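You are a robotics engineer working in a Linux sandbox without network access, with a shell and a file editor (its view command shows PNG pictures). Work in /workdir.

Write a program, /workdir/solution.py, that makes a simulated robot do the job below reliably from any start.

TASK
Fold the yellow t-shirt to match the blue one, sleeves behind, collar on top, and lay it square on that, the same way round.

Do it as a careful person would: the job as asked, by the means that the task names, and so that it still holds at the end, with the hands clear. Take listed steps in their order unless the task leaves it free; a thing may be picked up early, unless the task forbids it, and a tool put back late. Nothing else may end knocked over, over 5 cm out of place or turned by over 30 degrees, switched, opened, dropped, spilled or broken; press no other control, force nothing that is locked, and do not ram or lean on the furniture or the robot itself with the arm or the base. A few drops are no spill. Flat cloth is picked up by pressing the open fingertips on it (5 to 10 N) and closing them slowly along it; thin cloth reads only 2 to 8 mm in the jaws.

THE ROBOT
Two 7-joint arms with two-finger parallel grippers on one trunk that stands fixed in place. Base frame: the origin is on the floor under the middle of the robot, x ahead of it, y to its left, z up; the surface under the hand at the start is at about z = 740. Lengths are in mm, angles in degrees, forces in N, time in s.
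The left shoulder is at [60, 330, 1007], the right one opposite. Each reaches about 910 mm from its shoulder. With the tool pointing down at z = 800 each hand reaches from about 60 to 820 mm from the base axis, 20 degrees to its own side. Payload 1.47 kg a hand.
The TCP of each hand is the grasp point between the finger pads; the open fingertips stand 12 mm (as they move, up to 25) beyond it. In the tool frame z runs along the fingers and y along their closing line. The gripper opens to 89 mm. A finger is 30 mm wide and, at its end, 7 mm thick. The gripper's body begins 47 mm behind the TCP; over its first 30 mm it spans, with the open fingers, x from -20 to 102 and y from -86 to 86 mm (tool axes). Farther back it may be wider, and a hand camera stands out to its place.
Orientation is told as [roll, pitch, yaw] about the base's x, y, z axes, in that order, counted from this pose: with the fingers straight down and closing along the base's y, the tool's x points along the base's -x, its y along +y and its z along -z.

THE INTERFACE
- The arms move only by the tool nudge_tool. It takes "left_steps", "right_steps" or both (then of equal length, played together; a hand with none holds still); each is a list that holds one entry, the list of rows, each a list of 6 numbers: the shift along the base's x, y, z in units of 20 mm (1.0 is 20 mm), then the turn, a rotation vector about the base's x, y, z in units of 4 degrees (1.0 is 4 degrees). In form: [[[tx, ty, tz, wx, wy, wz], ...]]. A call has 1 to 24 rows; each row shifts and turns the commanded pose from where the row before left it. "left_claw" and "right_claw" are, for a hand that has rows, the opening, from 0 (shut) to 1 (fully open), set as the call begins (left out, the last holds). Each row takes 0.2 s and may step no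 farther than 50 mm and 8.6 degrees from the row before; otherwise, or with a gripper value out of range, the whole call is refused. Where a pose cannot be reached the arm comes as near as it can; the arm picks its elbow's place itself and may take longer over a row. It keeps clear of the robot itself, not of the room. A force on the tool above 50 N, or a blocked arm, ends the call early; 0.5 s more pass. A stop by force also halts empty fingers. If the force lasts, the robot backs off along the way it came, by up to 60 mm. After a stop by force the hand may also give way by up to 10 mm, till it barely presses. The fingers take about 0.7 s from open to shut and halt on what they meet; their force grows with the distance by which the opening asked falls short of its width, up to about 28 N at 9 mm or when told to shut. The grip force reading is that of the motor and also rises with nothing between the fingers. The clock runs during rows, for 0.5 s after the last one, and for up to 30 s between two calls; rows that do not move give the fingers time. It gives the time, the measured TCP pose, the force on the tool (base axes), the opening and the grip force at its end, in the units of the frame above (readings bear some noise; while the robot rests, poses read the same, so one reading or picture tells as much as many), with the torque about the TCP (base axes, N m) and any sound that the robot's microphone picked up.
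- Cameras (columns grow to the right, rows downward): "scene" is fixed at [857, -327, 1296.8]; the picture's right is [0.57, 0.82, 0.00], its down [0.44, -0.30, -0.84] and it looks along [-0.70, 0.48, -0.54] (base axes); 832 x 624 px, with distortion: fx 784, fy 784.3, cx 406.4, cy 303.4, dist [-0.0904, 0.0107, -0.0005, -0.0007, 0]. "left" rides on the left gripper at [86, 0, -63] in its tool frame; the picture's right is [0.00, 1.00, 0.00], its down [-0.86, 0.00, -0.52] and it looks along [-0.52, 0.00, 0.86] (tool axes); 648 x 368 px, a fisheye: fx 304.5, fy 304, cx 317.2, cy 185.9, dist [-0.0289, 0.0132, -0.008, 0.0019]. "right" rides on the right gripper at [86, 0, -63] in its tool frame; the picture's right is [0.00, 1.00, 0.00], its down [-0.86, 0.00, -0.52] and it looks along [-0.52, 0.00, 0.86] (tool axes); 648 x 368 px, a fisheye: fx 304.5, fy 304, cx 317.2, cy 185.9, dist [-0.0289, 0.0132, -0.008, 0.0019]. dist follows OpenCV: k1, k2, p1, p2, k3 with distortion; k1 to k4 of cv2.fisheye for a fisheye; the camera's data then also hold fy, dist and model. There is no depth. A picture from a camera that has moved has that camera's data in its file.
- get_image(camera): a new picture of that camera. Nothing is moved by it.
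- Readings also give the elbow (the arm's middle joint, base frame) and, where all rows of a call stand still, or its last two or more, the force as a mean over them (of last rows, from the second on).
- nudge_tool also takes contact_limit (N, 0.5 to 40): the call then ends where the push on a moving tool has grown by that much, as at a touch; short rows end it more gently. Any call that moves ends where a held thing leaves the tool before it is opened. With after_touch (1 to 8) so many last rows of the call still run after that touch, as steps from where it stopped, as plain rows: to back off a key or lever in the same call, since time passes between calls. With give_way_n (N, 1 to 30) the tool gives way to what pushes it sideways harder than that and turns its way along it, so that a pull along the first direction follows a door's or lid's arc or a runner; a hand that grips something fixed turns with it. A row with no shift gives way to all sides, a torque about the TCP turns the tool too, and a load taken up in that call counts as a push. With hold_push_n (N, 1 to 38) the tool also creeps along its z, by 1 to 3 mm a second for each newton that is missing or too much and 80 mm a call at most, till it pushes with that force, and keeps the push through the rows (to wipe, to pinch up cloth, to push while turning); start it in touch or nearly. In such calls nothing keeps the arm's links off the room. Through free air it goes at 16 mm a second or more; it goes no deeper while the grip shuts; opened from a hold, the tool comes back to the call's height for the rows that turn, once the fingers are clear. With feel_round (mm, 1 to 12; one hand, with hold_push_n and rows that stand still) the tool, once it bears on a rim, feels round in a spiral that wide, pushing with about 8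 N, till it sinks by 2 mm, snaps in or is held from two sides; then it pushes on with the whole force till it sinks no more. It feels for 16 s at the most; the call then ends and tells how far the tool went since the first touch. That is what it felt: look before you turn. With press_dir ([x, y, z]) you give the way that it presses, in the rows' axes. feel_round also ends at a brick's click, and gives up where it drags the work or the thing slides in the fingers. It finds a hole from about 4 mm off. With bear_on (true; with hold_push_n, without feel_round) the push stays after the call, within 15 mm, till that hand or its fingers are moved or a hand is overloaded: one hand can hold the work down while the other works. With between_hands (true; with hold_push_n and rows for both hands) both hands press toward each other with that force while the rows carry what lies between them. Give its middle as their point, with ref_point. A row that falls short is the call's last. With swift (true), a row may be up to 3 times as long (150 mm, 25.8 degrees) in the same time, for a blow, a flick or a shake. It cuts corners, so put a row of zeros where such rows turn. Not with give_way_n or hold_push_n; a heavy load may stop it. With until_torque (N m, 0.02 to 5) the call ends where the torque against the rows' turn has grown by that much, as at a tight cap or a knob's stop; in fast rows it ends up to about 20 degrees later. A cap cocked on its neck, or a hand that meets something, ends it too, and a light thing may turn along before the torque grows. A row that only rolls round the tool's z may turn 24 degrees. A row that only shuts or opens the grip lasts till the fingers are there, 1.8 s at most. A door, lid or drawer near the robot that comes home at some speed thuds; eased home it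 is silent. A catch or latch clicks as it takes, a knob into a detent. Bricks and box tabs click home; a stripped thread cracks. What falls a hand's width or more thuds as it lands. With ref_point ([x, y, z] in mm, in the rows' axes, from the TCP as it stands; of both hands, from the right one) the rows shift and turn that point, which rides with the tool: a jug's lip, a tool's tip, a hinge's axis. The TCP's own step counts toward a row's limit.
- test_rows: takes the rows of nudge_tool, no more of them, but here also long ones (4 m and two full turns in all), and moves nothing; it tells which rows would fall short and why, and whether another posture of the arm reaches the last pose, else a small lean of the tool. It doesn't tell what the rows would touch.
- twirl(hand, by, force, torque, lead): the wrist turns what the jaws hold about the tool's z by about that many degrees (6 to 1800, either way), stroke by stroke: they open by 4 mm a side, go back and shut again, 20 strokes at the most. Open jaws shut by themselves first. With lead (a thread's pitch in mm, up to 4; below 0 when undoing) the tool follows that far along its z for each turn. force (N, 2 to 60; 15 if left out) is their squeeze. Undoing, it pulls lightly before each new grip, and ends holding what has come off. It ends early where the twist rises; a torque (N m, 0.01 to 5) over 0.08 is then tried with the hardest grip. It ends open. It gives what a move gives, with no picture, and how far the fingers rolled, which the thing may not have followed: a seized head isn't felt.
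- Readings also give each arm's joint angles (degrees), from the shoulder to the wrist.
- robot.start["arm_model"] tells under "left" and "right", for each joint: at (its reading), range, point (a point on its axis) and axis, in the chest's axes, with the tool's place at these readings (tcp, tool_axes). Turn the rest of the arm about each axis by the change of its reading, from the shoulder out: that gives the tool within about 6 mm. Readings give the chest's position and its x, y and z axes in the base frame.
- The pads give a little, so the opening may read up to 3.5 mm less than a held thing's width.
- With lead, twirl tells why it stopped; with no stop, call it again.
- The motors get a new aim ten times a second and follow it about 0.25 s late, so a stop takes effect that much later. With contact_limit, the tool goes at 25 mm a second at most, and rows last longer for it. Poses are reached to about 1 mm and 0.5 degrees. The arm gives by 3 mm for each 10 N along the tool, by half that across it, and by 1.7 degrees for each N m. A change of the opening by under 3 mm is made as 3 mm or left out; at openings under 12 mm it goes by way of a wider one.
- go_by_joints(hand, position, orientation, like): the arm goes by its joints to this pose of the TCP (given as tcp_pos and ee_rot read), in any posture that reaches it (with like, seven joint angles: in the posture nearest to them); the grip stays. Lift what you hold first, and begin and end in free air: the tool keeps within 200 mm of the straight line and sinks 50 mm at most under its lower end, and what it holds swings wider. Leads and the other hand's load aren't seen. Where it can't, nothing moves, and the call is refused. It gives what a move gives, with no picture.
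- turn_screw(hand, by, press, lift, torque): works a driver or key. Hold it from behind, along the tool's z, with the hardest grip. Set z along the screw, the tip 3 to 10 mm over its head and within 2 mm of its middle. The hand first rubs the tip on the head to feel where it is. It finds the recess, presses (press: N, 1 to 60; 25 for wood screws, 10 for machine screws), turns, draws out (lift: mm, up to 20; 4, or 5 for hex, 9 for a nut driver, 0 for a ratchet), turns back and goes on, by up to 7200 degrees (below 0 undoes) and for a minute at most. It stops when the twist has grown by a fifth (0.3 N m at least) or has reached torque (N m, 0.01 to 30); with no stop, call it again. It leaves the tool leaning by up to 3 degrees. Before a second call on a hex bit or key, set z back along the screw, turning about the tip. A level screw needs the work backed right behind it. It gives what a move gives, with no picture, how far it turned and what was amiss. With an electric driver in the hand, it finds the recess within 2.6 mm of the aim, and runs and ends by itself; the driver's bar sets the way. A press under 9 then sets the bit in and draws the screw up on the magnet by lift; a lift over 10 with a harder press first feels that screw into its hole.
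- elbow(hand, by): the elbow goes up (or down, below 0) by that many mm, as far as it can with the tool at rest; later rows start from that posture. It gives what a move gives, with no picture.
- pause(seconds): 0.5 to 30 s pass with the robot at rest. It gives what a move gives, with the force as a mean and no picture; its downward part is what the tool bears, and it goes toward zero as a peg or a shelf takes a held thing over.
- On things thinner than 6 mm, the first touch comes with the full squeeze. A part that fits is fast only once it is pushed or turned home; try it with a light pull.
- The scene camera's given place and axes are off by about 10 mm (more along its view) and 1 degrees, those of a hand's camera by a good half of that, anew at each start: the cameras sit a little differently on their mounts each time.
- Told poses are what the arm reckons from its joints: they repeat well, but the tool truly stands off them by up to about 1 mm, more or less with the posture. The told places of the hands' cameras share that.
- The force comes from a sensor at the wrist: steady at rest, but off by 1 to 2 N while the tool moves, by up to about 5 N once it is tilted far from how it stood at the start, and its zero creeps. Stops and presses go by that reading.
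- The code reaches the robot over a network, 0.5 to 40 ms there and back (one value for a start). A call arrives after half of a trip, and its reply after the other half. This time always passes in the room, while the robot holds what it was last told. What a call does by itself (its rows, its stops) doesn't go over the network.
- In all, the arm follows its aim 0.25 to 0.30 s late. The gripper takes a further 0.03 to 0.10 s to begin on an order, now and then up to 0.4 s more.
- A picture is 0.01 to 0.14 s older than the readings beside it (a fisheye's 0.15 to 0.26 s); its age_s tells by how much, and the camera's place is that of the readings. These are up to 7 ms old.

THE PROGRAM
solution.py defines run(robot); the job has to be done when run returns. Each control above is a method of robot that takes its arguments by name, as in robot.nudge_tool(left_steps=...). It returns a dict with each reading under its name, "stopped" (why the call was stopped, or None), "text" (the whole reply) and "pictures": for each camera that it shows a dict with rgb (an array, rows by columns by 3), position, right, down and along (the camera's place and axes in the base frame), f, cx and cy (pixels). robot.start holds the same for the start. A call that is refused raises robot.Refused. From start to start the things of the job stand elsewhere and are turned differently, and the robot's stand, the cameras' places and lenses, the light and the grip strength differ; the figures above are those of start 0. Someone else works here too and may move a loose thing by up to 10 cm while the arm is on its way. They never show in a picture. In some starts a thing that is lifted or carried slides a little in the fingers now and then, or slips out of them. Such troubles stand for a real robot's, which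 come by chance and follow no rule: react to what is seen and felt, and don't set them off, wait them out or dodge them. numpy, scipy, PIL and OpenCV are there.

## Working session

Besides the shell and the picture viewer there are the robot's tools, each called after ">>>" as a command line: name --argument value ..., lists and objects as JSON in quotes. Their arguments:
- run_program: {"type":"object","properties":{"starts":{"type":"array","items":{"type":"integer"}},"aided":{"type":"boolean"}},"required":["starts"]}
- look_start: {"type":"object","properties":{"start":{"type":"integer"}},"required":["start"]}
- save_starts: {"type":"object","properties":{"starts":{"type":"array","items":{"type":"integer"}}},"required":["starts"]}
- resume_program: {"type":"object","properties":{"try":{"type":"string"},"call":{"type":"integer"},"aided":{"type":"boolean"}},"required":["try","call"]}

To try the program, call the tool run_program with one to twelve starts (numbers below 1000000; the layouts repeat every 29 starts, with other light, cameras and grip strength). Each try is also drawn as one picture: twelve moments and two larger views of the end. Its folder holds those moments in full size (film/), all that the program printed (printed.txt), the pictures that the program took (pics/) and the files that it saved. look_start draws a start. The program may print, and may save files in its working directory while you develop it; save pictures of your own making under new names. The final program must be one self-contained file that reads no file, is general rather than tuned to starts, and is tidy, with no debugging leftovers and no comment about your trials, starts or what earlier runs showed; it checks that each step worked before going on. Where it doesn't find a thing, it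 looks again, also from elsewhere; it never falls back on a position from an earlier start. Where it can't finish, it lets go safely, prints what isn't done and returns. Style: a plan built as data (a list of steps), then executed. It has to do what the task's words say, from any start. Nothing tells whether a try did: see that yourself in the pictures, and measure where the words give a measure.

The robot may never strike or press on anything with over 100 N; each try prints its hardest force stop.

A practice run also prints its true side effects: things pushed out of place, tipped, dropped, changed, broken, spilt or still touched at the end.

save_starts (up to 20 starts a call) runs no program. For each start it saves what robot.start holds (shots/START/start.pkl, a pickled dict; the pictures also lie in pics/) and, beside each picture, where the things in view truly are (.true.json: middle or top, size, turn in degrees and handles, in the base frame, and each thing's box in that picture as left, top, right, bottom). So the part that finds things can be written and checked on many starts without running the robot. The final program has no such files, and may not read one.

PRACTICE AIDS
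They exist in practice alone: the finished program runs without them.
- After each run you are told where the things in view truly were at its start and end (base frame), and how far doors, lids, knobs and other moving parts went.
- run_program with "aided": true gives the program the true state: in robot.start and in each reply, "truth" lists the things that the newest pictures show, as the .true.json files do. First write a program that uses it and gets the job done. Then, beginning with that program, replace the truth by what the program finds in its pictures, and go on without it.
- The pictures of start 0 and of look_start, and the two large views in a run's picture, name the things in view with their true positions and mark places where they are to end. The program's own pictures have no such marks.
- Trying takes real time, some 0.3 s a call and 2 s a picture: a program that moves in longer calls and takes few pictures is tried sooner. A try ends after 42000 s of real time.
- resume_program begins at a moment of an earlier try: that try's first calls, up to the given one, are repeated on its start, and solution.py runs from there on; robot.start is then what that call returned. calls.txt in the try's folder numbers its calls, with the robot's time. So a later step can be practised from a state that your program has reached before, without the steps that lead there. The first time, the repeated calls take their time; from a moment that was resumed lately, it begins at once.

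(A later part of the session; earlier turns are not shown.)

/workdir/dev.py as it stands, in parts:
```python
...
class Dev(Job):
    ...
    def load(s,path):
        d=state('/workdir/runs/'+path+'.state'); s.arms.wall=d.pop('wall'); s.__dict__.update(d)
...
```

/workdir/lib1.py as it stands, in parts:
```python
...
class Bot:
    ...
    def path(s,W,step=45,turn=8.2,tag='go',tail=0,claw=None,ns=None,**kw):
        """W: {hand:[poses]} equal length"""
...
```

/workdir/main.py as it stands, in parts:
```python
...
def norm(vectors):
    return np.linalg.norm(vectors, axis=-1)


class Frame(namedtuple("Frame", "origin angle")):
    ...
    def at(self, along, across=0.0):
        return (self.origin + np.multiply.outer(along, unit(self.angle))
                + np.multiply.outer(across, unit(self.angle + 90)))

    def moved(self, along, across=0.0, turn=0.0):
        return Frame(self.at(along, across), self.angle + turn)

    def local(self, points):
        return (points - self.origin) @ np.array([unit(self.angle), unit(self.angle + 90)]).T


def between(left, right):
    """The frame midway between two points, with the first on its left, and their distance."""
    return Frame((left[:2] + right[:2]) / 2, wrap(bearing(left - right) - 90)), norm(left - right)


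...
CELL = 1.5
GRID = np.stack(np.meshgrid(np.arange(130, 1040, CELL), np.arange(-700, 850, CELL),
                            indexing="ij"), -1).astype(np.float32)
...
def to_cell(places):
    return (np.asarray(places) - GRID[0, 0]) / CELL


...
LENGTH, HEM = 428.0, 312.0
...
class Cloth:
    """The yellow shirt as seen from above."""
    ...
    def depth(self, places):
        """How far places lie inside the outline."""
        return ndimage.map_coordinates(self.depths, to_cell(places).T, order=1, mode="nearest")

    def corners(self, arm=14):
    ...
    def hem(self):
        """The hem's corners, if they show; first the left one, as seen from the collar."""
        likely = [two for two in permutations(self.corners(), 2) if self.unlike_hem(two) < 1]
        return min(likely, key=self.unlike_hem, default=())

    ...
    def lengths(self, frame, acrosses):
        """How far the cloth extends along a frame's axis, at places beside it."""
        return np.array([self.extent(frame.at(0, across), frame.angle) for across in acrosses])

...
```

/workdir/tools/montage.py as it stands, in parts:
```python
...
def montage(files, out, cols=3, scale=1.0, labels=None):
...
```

```bash
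cd /workdir && cat tools/hems.py tools/seen.py
```

```text
import sys,glob,re,ast; sys.path[:0]=['/workdir','/workdir/tools']
from dev import *
def cases():
    for D in sorted(glob.glob('/workdir/runs/02[1-9]_*/')+glob.glob('/workdir/runs/03*/')):
        T=None; last=None; on=False
        if not os.path.exists(D+'log.txt'): continue
        for l in open(D+'log.txt'):
            if 'TRUE' in l and 'yellow' in l: T=ast.literal_eval(l.split('TRUE ')[1])
            m=re.match(r'\s+seen(\d+)',l)
            if m: last=m[1]
            if 'NOTE spread' in l and T and 'own_corners' in T:
                d=pickle.load(open(f'{D}seen{last}.pkl','rb')); pm=np.unpackbits(d['print'])[:GRID[...,0].size].reshape(GRID.shape[:2])>0
                yield D[-12:]+last,Cloth(d['outline'],pm),np.array(T['own_corners'])[:2,:2],T['lies_open']
if __name__=='__main__':
  shape = SHIRT[SHIRT[:, 0] > LENGTH - 160] - [LENGTH, 0]
  for name,c,H,op in cases():
    out=[]; C=c.corners(); miss=[min(norm(k.place-h) for k in C) for h in H]
    for a,b in permutations(C,2):
        span=norm(a.place-b.place); f=Frame((a.place+b.place)/2,bearing(a.place-b.place)-90)
        if .8<span/HEM<1.12 and f.local(c.middle)[0]<-40:
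            ms=c.fitted(f,shape*[1,(span+10)/HEM],1)[1]; true=max(norm(H-a.place).min(),norm(H-b.place).min())<30
            out.append((round(float(np.sqrt(np.mean(ms**2))),1),'T' if true else 'f',round(span/HEM,2),int(a.angle),int(b.angle)))
    out.sort()
    if out and (out[0][1]=='f' and out[0][0]<16 or any(o[1]=='T' and (o[0]>4.5 or not .88<o[2]<1.06) for o in out)) or max(miss)<25 and not any(o[1]=='T' for o in out): print(name,op,np.round(miss),round(norm(H[0]-H[1])),out[:3])
import sys,glob,pickle; sys.path[:0]=['/workdir','/workdir/tools']
from main import *; from montage import montage
# seen.py OUT cols scale dir[:first[:last]]...
def px(p): return tuple(np.round(to_cell(p)[::-1]).astype(int).tolist())
def draw(f,half=300,marks=True):
    d=pickle.load(open(f,'rb')); im=np.pad(d['im'],((250,250),(250,250),(0,0))); o=d['outline']; lab=''
    c=np.array([550,100.])
    if o is not None:
        c=(o.min(0)+o.max(0))/2; C=Cloth(o,np.unpackbits(d['print'])[:GRID[...,0].size].reshape(GRID.shape[:2])>0)
        h=C.hem(); lab=f' A{C.area/100:.0f} up{int(C.face_up)} fit{np.abs(C.as_spread()[1]).mean():.1f} @{c[0]:.0f},{c[1]:.0f}'
        if marks:
            for q in o[::4]: cv2.circle(im,px(q+375),0,(255,255,255))
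            for k in C.corners():
                if k.angle<140: cv2.circle(im,px(k.place+375),3,(0,255,0),1)
            if h: [cv2.circle(im,px(k.place+375),6,(255,0,0),1) for k in h]
    j,i=px(c+375); n=int(half/CELL)
    return im[i-n:i+n,j-n:j+n][::-1,::-1,::-1].copy(),f.split('/')[-2].replace('start','s')+' '+f[-6:-4]+lab
if __name__=='__main__':
    ims=[];L=[];cols=int(sys.argv[2])
    for a in sys.argv[4:]:
        a=a.split(':'); fs=sorted(glob.glob(a[0]+'/seen*.pkl'))[int(a[1]) if len(a)>1 else 0:int(a[2]) if len(a)>2 else None]
        for f in fs: im,l=draw(f,280); ims.append(im); L.append(l)
    montage(ims,sys.argv[1],cols,float(sys.argv[3]),L)
```

```bash
cd /workdir && cat > tools/cases.py <<'E'
import sys,glob,re,ast; sys.path[:0]=['/workdir','/workdir/tools']
from dev import *
def cases(pattern=('02[1-9]_*','04[4-9]_*','05*')):
    for D in sorted(d for p in pattern for d in glob.glob(f'/workdir/runs/{p}/')):
        T=None; last=None; act=None; n=0
        if not os.path.exists(D+'log.txt'): continue
        for l in open(D+'log.txt'):
            if 'TRUE' in l and 'yellow' in l: T=ast.literal_eval(l.split('TRUE ')[1])
            m=re.search(r'\] spread/(fling|fetch|turn_hem|lay_by_hem)',l)
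            if m: act=m[1]
            m=re.match(r'\s+seen(\d+)',l)
            if m: last=m[1]
            if 'NOTE spread' in l:
                n+=1; yield f'{D}seen{last}.pkl',act,n,(np.array(T['own_corners'])[:2,:2] if T and 'own_corners' in T else None)
def cloth(f):
    d=pickle.load(open(f,'rb')); c=Cloth(d['outline'],np.unpackbits(d['print'])[:GRID[...,0].size].reshape(GRID.shape[:2])>0); c.im=d['im']; return c
E
cat > /tmp/st.py <<'E'
import sys; sys.path[:0]=['/workdir','/workdir/tools']
from cases import *; from montage import montage
def stitch(c,a,b):
    f,span=between(a.place,b.place); ac=np.arange(25-span/2,span/2-25,3); e=c.lengths(f.moved(-60),ac)-60; dd=np.arange(0,45,1.5)
    g=np.log(c.im[...,:2].astype('f4').mean(2)+4); P=f.at(e[:,None]-dd,np.broadcast_to(ac[:,None],(len(ac),len(dd)))); v=ndimage.map_coordinates(g,np.moveaxis(to_cell(P),-1,0),order=1)
    return e,v
ims=[];N=[]
for f,act,n,H in cases():
    if act not in('fling','fetch') or H is None: continue
    c=cloth(f)
    for a,b in permutations(c.corners(),2):
        F,span=between(a.place,b.place)
        if not .8<span/HEM<1.1 or F.local(c.middle)[0]>-40 or max(a.angle,b.angle)>150: continue
        e,v=stitch(c,a,b)
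        if np.abs(e).max()>20: continue
        true=max(norm(H-a.place).min(),norm(H-b.place).min())<40
        v=ndimage.gaussian_filter1d(v,2,axis=0); v=v-np.median(v[:,4:],axis=1)[:,None]
        ims.append((true,cv2.cvtColor(cv2.resize(np.clip(128+v*900,0,255).astype('u1'),(60,150)),cv2.COLOR_GRAY2BGR)))
ims.sort(key=lambda x:x[0]); print(len(ims))
montage([np.pad(i[1],((18,0),(2,2),(0,0))) for i in ims][:130],'/tmp/a.png',26,1,['T' if i[0] else 'f' for i in ims][:130])
E
time python3 /tmp/st.py
```

```text
131
real	0m8.492s
user	0m8.403s
sys	0m0.112s
```

View /tmp/a.png

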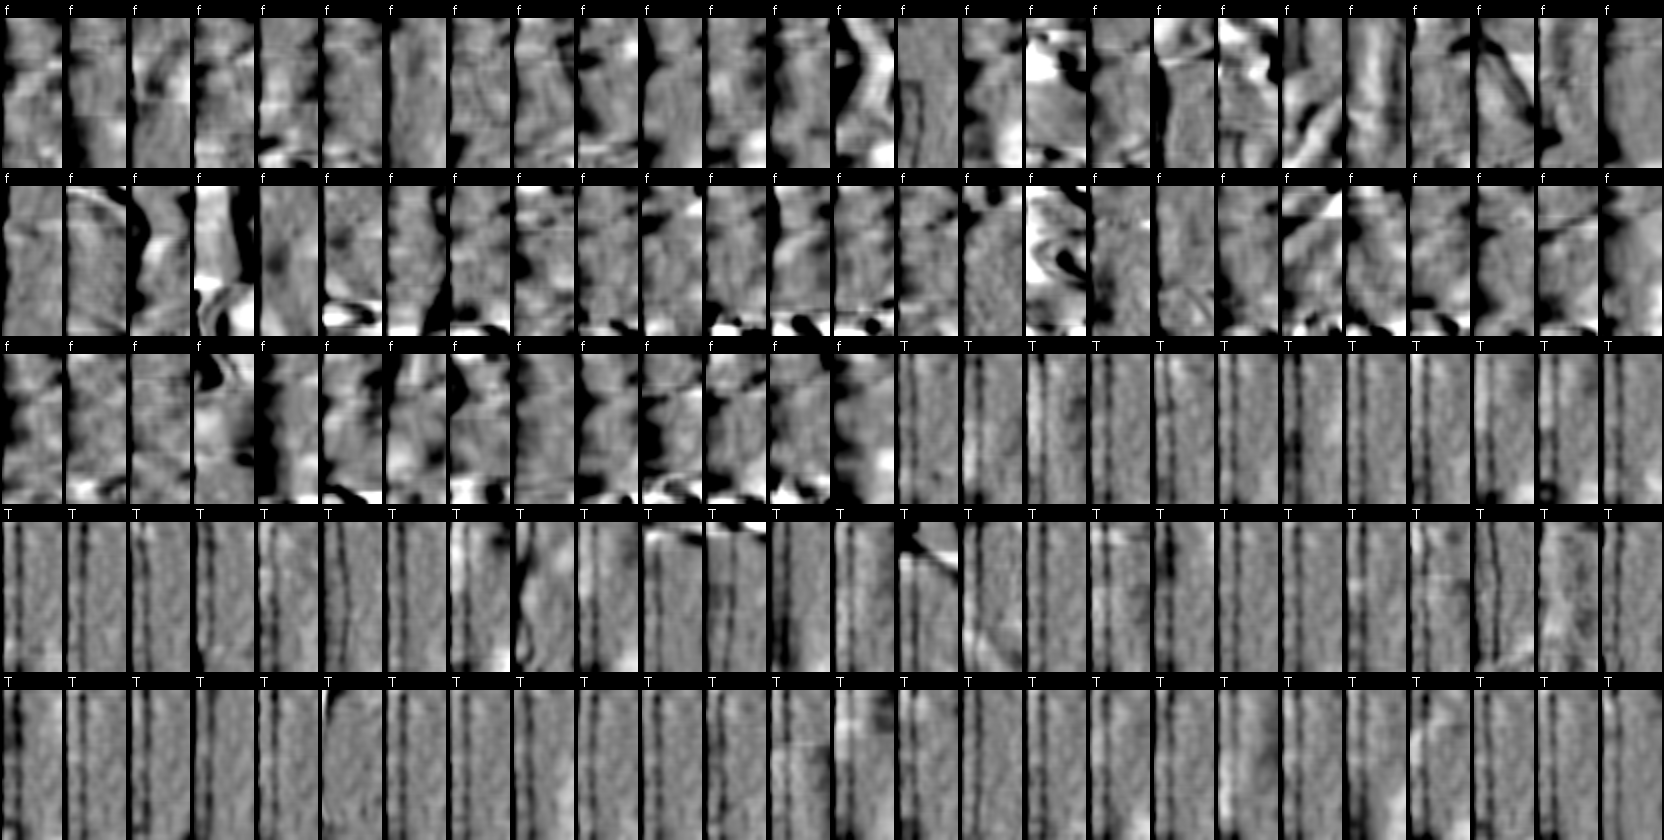

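```bash
cd /workdir && cat > /tmp/st2.py <<'E'
import sys; sys.path[:0]=['/workdir','/workdir/tools']
from cases import *; from montage import montage
def dips(c):
    g=np.log(c.im[...,:2].astype('f4').mean(2)+4); o=c.outline
    way=np.roll(o,-6,0)-np.roll(o,6,0); inward=way[:,::-1]*[-1,1]/norm(way)[:,None]
    assert np.median(c.depth(o+5*inward))>0
    P=o[:,None]+np.arange(3,31,CELL)[:,None]*inward[:,None]
    v=ndimage.gaussian_filter1d(ndimage.map_coordinates(g,np.moveaxis(to_cell(P),-1,0),order=1),3,axis=0,mode='wrap')
    d=np.minimum(v[:,:-8],v[:,8:])-v[:,4:-4]
    return ndimage.median_filter(d,(21,1),mode='wrap').max(1)
if __name__=='__main__':
  ims=[];N=[];TT=[];FF=[]
  for f,act,n,H in cases():
    if act not in('fling','fetch'): continue
    c=cloth(f); d=dips(c)
    if H is not None and norm(H[0]-H[1])>270 and n==1:
        F,span=between(*H); l=F.local(c.outline); on=(abs(l[:,0])<25)&(abs(l[:,1])<span/2-20); off=abs(l[:,0])>50
        TT.append((np.round(np.percentile(d[on],[15,50])*1000),np.round(np.percentile(d[off],[50,75,90])*1000),f[14:27]))
    if n==1: continue
    im=np.pad(c.im,((250,250),(250,250),(0,0))); o=c.outline; m=(o.min(0)+o.max(0))/2
    for q in o[d>.014]: cv2.circle(im,px(q+375),3,(255,0,0),-1)
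    for k in c.corners(): cv2.circle(im,px(k.place+375),3,(0,255,0),-1)
    if H is not None: [cv2.circle(im,px(k+375),8,(255,255,255),2) for k in H]
    j,i=px(m+375); r=190; ims.append(im[i-r:i+r,j-r:j+r][::-1,::-1,::-1].copy()); N.append(f[14:17]+f[23:-11]+' '+f[-6:-4]+' H'*bool(c.hem()))
  for t in sorted(TT,key=lambda t:t[0][1])[:8]+sorted(TT,key=lambda t:-t[1][2])[:4]: print(t)
  print(len(ims)); montage(ims[-88:],'/tmp/a.png',11,.42,N[-88:])
E
python3 /tmp/st2.py
```

```text
(array([28., 42.]), array([ 4., 19., 41.]), '044_start131/')
(array([35., 44.]), array([-4.,  8., 18.]), '044_start143/')
(array([35., 46.]), array([ 2., 12., 21.]), '026_start95/s')
(array([37., 47.]), array([ 8., 20., 42.]), '044_start118/')
(array([38., 48.]), array([ 3., 14., 35.]), '044_start144/')
(array([41., 49.]), array([10., 19., 31.]), '021_start0/se')
(array([36., 49.]), array([ 9., 20., 31.]), '023_start47/s')
(array([35., 51.]), array([ 3., 14., 21.]), '022_start18/s')
(array([44., 56.]), array([ 0., 18., 69.]), '024_start82/s')
(array([45., 59.]), array([-2., 25., 50.]), '025_start65/s')
(array([49., 61.]), array([ 4., 15., 44.]), '021_start24/s')
(array([42., 60.]), array([ 2., 16., 43.]), '025_start82/s')
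99
```

View /tmp/a.png

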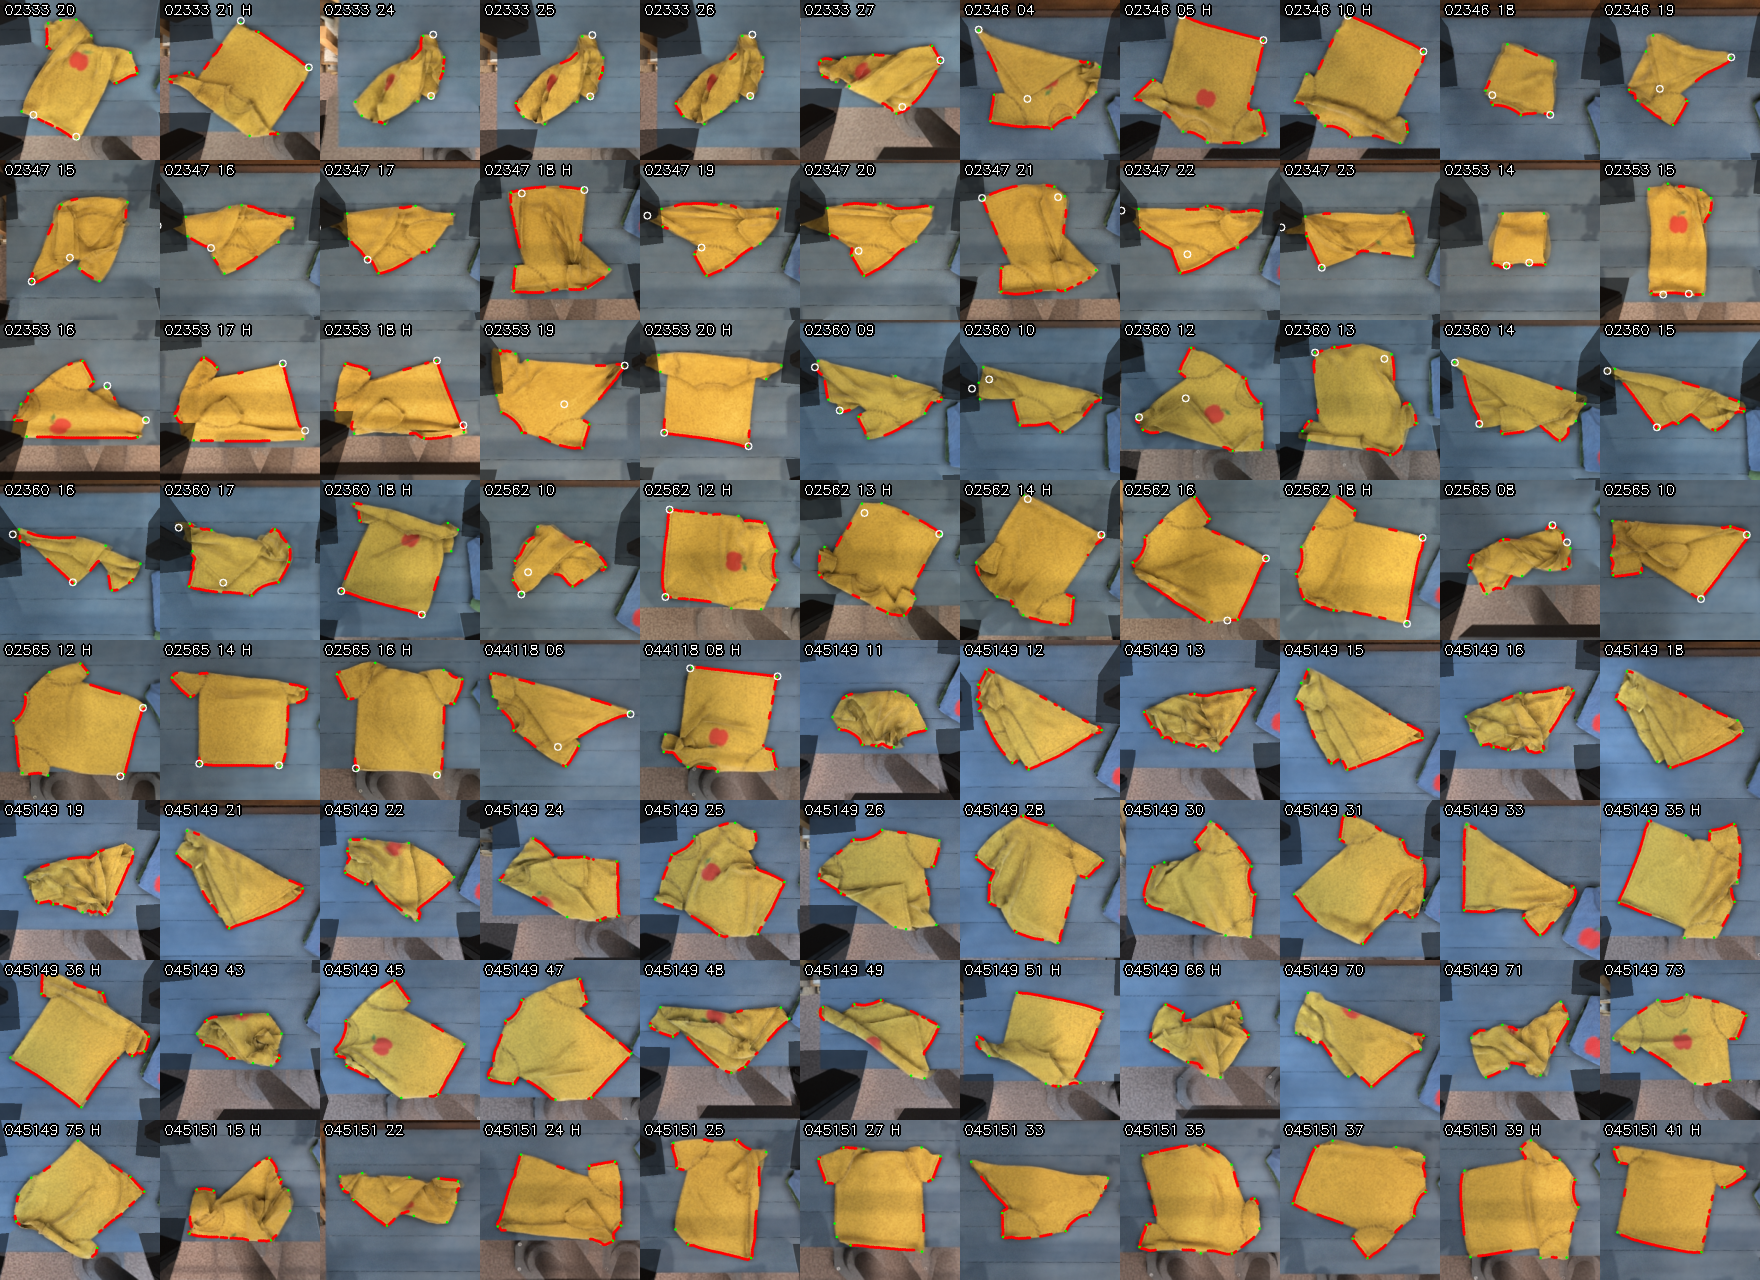

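```bash
cd /workdir && ls && wc -l parts/* solution.py && cat parts/0_head.py parts/1_motion.py
```

```text
__pycache__
build.py
dev.py
exp
lib0.py
lib1.py
lib2.py
main.py
parts
pics
runs
shots
solution.py
start0
tools
view
xp.py
    59 parts/0_head.py
   275 parts/1_motion.py
   285 parts/2_vision.py
   488 parts/3_job.py
    51 parts/4_plan.py
  1159 solution.py
  2317 total
"""Fold the yellow t-shirt like the blue one and lay it square on that one.

The shirt is spread face down with its collar toward the robot, its sides are
folded in, its hem is folded up, and the packet is lifted by the fold and turned
over onto the pile. Lengths are in mm and angles in degrees, in the base frame.
"""
from collections import namedtuple
from contextlib import suppress
from itertools import permutations, product

import cv2
import numpy as np
from scipy import ndimage
from scipy.optimize import least_squares
from scipy.spatial.transform import Rotation

HANDS = ("left", "right")
SIDE = {"left": 1, "right": -1}
TABLE = 740.0                     # height of the table top
PILE_TOP = TABLE + 40.0


class Mishap(Exception):
    """A step did not work out."""


def unit(angle):
    return np.array([np.cos(np.radians(angle)), np.sin(np.radians(angle))])


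def bearing(vector):
    return np.degrees(np.arctan2(vector[1], vector[0]))


def wrap(angle, period=360):
    return (angle + period / 2) % period - period / 2


def norm(vectors):
    return np.linalg.norm(vectors, axis=-1)


class Frame(namedtuple("Frame", "origin angle")):
    """A place on the table, with an axis and a cross axis to the left of it."""

    def at(self, along, across=0.0):
        return (self.origin + np.multiply.outer(along, unit(self.angle))
                + np.multiply.outer(across, unit(self.angle + 90)))

    def moved(self, along, across=0.0, turn=0.0):
        return Frame(self.at(along, across), self.angle + turn)

    def local(self, points):
        return (points - self.origin) @ np.array([unit(self.angle), unit(self.angle + 90)]).T


def between(left, right):
    """The frame midway between two points, with the first on its left, and their distance."""
    return Frame((left[:2] + right[:2]) / 2, wrap(bearing(left - right) - 90)), norm(left - right)
# ---------------------------------------------------------------- postures
# A pose is [x, y, z, heading, lean x, lean y]: the fingertips' place, the way
# that the hand's camera side faces, and the way and angle by which the fingers
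# lean from straight down. An aim is a pose and how freely its heading, its
# pitch (lean along the heading) and its roll (lean across it) may give.

SHOULDER = {hand: np.array([60.0, 330.0 * SIDE[hand], 1007.0]) for hand in HANDS}
TIP, WRIST, WRIST_OFFSET = 24.5, 271.3, 76.0   # from the tips: TCP, wrist joint
UPPER_ARM, FOREARM = 297.7, 351.2
SHORTEST, LONGEST = 245.0, 628.0               # usable span, shoulder to wrist
LOOSE, PINCHING, FIRM = (45, 35, 35), (18, 25, 3), (4, 4, 4)
HAND_BALLS = np.array([(0, 0, -20, 22), (0, 42, -70, 24), (0, -42, -70, 24),
                       (0, 18, -120, 42), (0, -18, -120, 42), (0, 0, -170, 46),
                       (86, 0, -87, 28), (-68, 0, -130, 32), (0, 0, -225, 48),
                       (0, 0, -271, 54)], float)
RADII = np.r_[HAND_BALLS[:, 3], 58, 58, 58, 68, 65]
COLUMNS = np.array([(60, y, z) for y in (-330, 330) for z in (790, 890, 990)], float)


def aim(point, z, heading, lean=(0, 0), slack=LOOSE):
    return np.r_[point[:2], z, heading, lean, slack].astype(float)


def raised(pose, height, slack=LOOSE):
    return aim(pose, pose[2] + height, pose[3], pose[4:6], slack)


def azimuth(hand, point):
    return bearing(point[:2] - SHOULDER[hand][:2])


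def reach(hand, point):
    return norm(point[:2] - SHOULDER[hand][:2])


def easiest(hand, point, heading):
    """Of the two headings with the same closing line, the one nearer to outward."""
    outward = azimuth(hand, point)
    return outward + wrap(heading - outward, 180)


def pitch_and_roll(turn):
    return Frame(0, turn[0]).local(turn[1:])


def tool_axes(pose):
    c, s = unit(pose[3])
    lean = cv2.Rodrigues(np.radians([pose[5], -pose[4], 0.0]))[0]
    return lean @ np.array([[c, s, 0], [s, -c, 0], [0, 0, -1]])


def arm_shape(hand, pose):
    """The span from shoulder to wrist, and the centres of balls that cover the arm."""
    axes, shoulder = tool_axes(pose), SHOULDER[hand]
    wrist = pose[:3] - WRIST * axes[:, 2] - shoulder
    aside = wrist - (wrist @ axes[:, 2]) * axes[:, 2]
    wrist = wrist - aside * min(1.0, WRIST_OFFSET / (norm(aside) + 1e-6))
    span = norm(wrist)
    along = min((span ** 2 + UPPER_ARM ** 2 - FOREARM ** 2) / (2 * span), UPPER_ARM)
    up = np.array([0, 0, 1.0]) - wrist * wrist[2] / span ** 2
    elbow = wrist * along / span + up / norm(up) * np.sqrt(max(UPPER_ARM ** 2 - along ** 2, 0))
    links = [wrist + (elbow - wrist) * part for part in (0, 0.3, 0.65, 1)] + [elbow / 2]
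    return span, np.vstack([pose[:3] + HAND_BALLS[:, :3] @ axes.T, shoulder + links])


def posture(aims, poses, longest=LONGEST, wall=1e4):
    """Poses at the aims' places, turned as little as reach and clearance need."""
    moving = list(aims)
    resting = {hand: arm_shape(hand, poses[hand])[1] for hand in HANDS if hand not in aims}
    before = np.concatenate([poses[hand][3:6] for hand in moving])

    def faults(turns):
        balls, terms = dict(resting), [(turns - before) / 150]
        for hand, turn in zip(moving, turns.reshape(-1, 3)):
            wish = aims[hand]
            span, centres = arm_shape(hand, np.r_[wish[:3], turn])
            balls[hand], body, radii = centres, centres[1:10], RADII[1:10]
            off = np.r_[turn[0] - wish[3], pitch_and_roll(turn) - pitch_and_roll(wish[3:6])]
            limits = np.r_[span - longest, SHORTEST - span,
                           abs(turn[0] - azimuth(hand, wish)) - 135,
                           TABLE + 12 + radii - body[:, 2], body[:, 0] + radii + 25 - wall,
                           (radii[:, None] + 90 - norm(body[:, None] - COLUMNS)).max(1)]
            terms += [off / wish[6:], np.maximum(limits, 0) / 1.5]
        gaps = norm(balls["left"][:, None] - balls["right"]) - RADII[:, None] - RADII
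        return np.concatenate(terms + [np.maximum(18 - gaps, 0).ravel() / 2.5])

    wished = np.concatenate([aims[hand][3:6] for hand in moving])
    fit = least_squares(faults, (wished + before) / 2, xtol=1e-3, ftol=1e-3, max_nfev=40)
    found = {hand: np.r_[aims[hand][:3], turn] for hand, turn in zip(moving, fit.x.reshape(-1, 3))}
    return {**poses, **found}


def rows_between(start, end, count):
    poses = np.linspace(start, end, count + 1)
    axes = np.array([tool_axes(pose) for pose in poses])
    turns = Rotation.from_matrix(axes[1:] @ axes[:-1].transpose(0, 2, 1)).as_rotvec(degrees=True)
    return np.c_[np.diff(poses[:, :3] - TIP * axes[:, :, 2], axis=0) / 20, turns / 4]


# ------------------------------------------------------------------ moving

class Arms:
    """Both arms: planned moves, pinching and letting go."""

    def __init__(self, robot):
        self.robot = robot
        self.reading = robot.pause(seconds=0.5)
        self.holding = ()
        self.wall = 1e4

    def poses(self):
        found = {}
        for hand in HANDS:
            turn = Rotation.from_euler("xyz", self.reading[hand + "_ee_rot"], degrees=True)
            camera, fingers = turn.apply([[-1, 0, 0], [0, 0, -1]])
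            tips = self.reading[hand + "_tcp_pos"] + TIP * fingers
            lean = unit(bearing(fingers)) * np.degrees(np.arccos(np.clip(-fingers[2], -1, 1)))
            upright = Rotation.from_rotvec([-lean[1], lean[0], 0], degrees=True).apply(camera)
            outward = azimuth(hand, tips)
            found[hand] = np.r_[tips, outward + wrap(bearing(upright) - outward), lean]
        return found

    def send(self, rows, claw=None, **options):
        for hand in rows:
            options[hand + "_steps"] = [np.asarray(rows[hand], float).tolist()]
            if claw is not None:
                options[hand + "_claw"] = claw
        self.reading = self.robot.nudge_tool(**options)

    def stay(self, hands, count=1, **options):
        self.send({hand: np.zeros((count, 6)) for hand in hands}, **options)

    def check_grip(self):
        for hand in self.holding:
            if self.reading[hand + "_grip_width"] < 0.9:
                raise Mishap(f"the {hand} hand has no hold of the cloth")

    def plan(self, path, longest):
        """Postures along a list of {hand: aim}, each with the index of the aim ahead."""
        poses = self.poses()
        last = {hand: np.r_[poses[hand], wish[6:]] for hand, wish in path[0].items()}
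        planned = [(0, poses)]
        for index, aims in enumerate(path):
            aims = {hand: wish.copy() for hand, wish in aims.items()}
            for hand, wish in aims.items():
                usual = 0.85 * azimuth(hand, wish) + 0.15 * last[hand][3]
                wish[3] = usual + wrap(wish[3] - usual)
            count = int(max(norm(aims[hand][:3] - last[hand][:3]) for hand in aims) // 130) + 1
            for part in np.arange(1, count + 1) / count:
                between = {hand: last[hand] + (aims[hand] - last[hand]) * part for hand in aims}
                poses = posture(between, poses, longest, self.wall)
                planned.append((index, poses))
            last = aims
        return planned

    def play(self, planned, hands, step, settle, options):
        """Run planned postures; if an arm falls short, give the index of the aim ahead."""
        turn = 24 if options.get("swift") else 8.2
        rows, ahead, places = [], [], []
        for (_, start), (index, end) in zip(planned, planned[1:]):
            count = 1
            while True:
                leg = np.stack([rows_between(start[hand], end[hand], count) for hand in hands], 1)
                if norm(leg[..., :3]).max() * 20 <= step and norm(leg[..., 3:]).max() * 4 <= turn:
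                    break
                count += 1
            rows += list(leg)
            ahead += [index] * count
            places += list(np.linspace([start[hand][:3] for hand in hands],
                                       [end[hand][:3] for hand in hands], count + 1)[1:])
        rows = np.array(rows + [0 * rows[0]] * settle)
        for first in range(0, len(rows), 24):
            self.send(dict(zip(hands, rows[first:first + 24].transpose(1, 0, 2))), **options)
            self.check_grip()
            if self.reading["stopped"]:
                if "contact_limit" in options:
                    return None
                raise Mishap(f"a move was stopped: {self.reading['stopped']}")
            if any("out of reach" in key for key in self.reading):
                misses = norm(places - np.array([self.poses()[hand][:3] for hand in hands])).max(1)
                first = min(first, len(ahead) - 1)
                return ahead[first + misses[first:first + 24].argmin()] if misses[-1] > 6 else None
        return None

    def move(self, path, step=46, settle=0, **options):
        """Follow a list of {hand: aim}. Where an arm falls short, plan the rest more modestly."""
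        hands = list(path[0])
        for attempt in range(4):
            ahead = self.play(self.plan(path, LONGEST - 8 * attempt), hands, step, settle, options)
            if ahead is None:
                return
            path = path[min(ahead + (attempt > 0), len(path) - 1):]
        if max(norm(self.poses()[hand][:3] - path[-1][hand][:3]) for hand in hands) > 25:
            raise Mishap("a place is out of reach")

    def rest(self):
        """Take each hand to its own side, with the arm untwisted."""
        poses = self.poses()
        if min(pose[2] for pose in poses.values()) < TABLE + 130:
            with suppress(Mishap):
                self.move([{hand: raised(pose, max(TABLE + 150 - pose[2], 0))
                            for hand, pose in poses.items()}])
        away = sorted(HANDS, key=lambda hand: poses[hand][0])
        for _ in range(3):
            away = [hand for hand in away if not self.go_home(hand)]
        if away:
            raise Mishap(f"the {away[0]} arm is hemmed in")

    def go_home(self, hand):
        """Go by the joints; failing that, edge toward home, and say that it is not reached."""
        place = np.array([520.0, 560.0 * SIDE[hand], 1000.0])
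        outward = azimuth(hand, place)
        with suppress(self.robot.Refused):
            self.reading = self.robot.go_by_joints(
                hand=hand, position=(place + [0, 0, TIP]).tolist(),
                orientation=[0.0, 0.0, float(wrap(outward + 180))],
                like=[-SIDE[hand] * outward, 15, 0, 90, 0, 75, 0])
        pose = self.poses()[hand]
        if norm(pose[:3] - place) < 40:
            return True
        with suppress(Mishap):
            self.move([{hand: aim(place, max(pose[2], TABLE + 150), outward)},
                       {hand: aim(place, place[2], outward)}])
        return False

    def hover(self, aims, opening):
        """Bring the open hands over the aims; give the poses in which the tips touch there."""
        for hand, wish in aims.items():
            wish[3] = azimuth(hand, wish) + wrap(wish[3] - azimuth(hand, wish))
        level = posture(aims, {**self.poses(), **{hand: aims[hand][:6] for hand in aims}},
                        LONGEST - 4, self.wall)
        touch = {}
        for hand in aims:
            pose = level[hand]
            pitch, roll = pitch_and_roll(pose[3:])
            corner = np.abs(np.sin(np.radians([pitch, roll]))) @ [14.7, 44.5 * opening + 7]
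            touch[hand] = pose + np.r_[unit(pose[3]) * np.clip(pitch * 0.3, -5, 5), corner, 0, 0, 0]
        self.move([{hand: raised(pose, 120, PINCHING) for hand, pose in touch.items()}],
                  claw=opening, settle=1)
        return touch

    def press_and_close(self, hands, force=7):
        press = dict(hold_push_n=force, press_dir=[0, 0, -1])
        for _ in range(8):
            self.stay(hands, 3, **press)
            if min(self.reading[hand + "_ft_force"][2] for hand in hands) > 0.4 * force:
                break
        self.stay(hands, 2, claw=0, **press)

    def pinch(self, touch):
        """Press the open fingertips on the cloth and close them along it."""
        self.move([{hand: raised(pose, 50, FIRM) for hand, pose in touch.items()}])
        self.move([{hand: raised(pose, 10, FIRM) for hand, pose in touch.items()}], contact_limit=8)
        self.press_and_close(touch)
        self.holding = tuple(touch)
        self.check_grip()

    def pinch_more(self, hands, opening):
        """Open these hands just above their ridge of cloth and gather the next layers into it."""
        self.send(dict.fromkeys(hands, [[0, 0, 0.5, 0, 0, 0]]))
        self.stay(hands, claw=opening)
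        self.press_and_close(hands)
        self.check_grip()

    def release(self, opening, way=None):
        """Open a little and draw the fingers off the cloth: lengthwise, or the given way."""
        hands, self.holding = self.holding, ()
        self.stay(hands, claw=opening)
        poses = {hand: pose for hand, pose in self.poses().items() if hand in hands}
        clear = {hand: pose + np.r_[-35 * tool_axes(pose)[:, 2] if way is None else way, 0, 0, 0]
                 for hand, pose in poses.items()}
        with suppress(Mishap):
            self.move([{hand: raised(pose, 0, FIRM) for hand, pose in clear.items()},
                       {hand: raised(pose, 110) for hand, pose in clear.items()}],
                      step=35 if way is None else 22)
```

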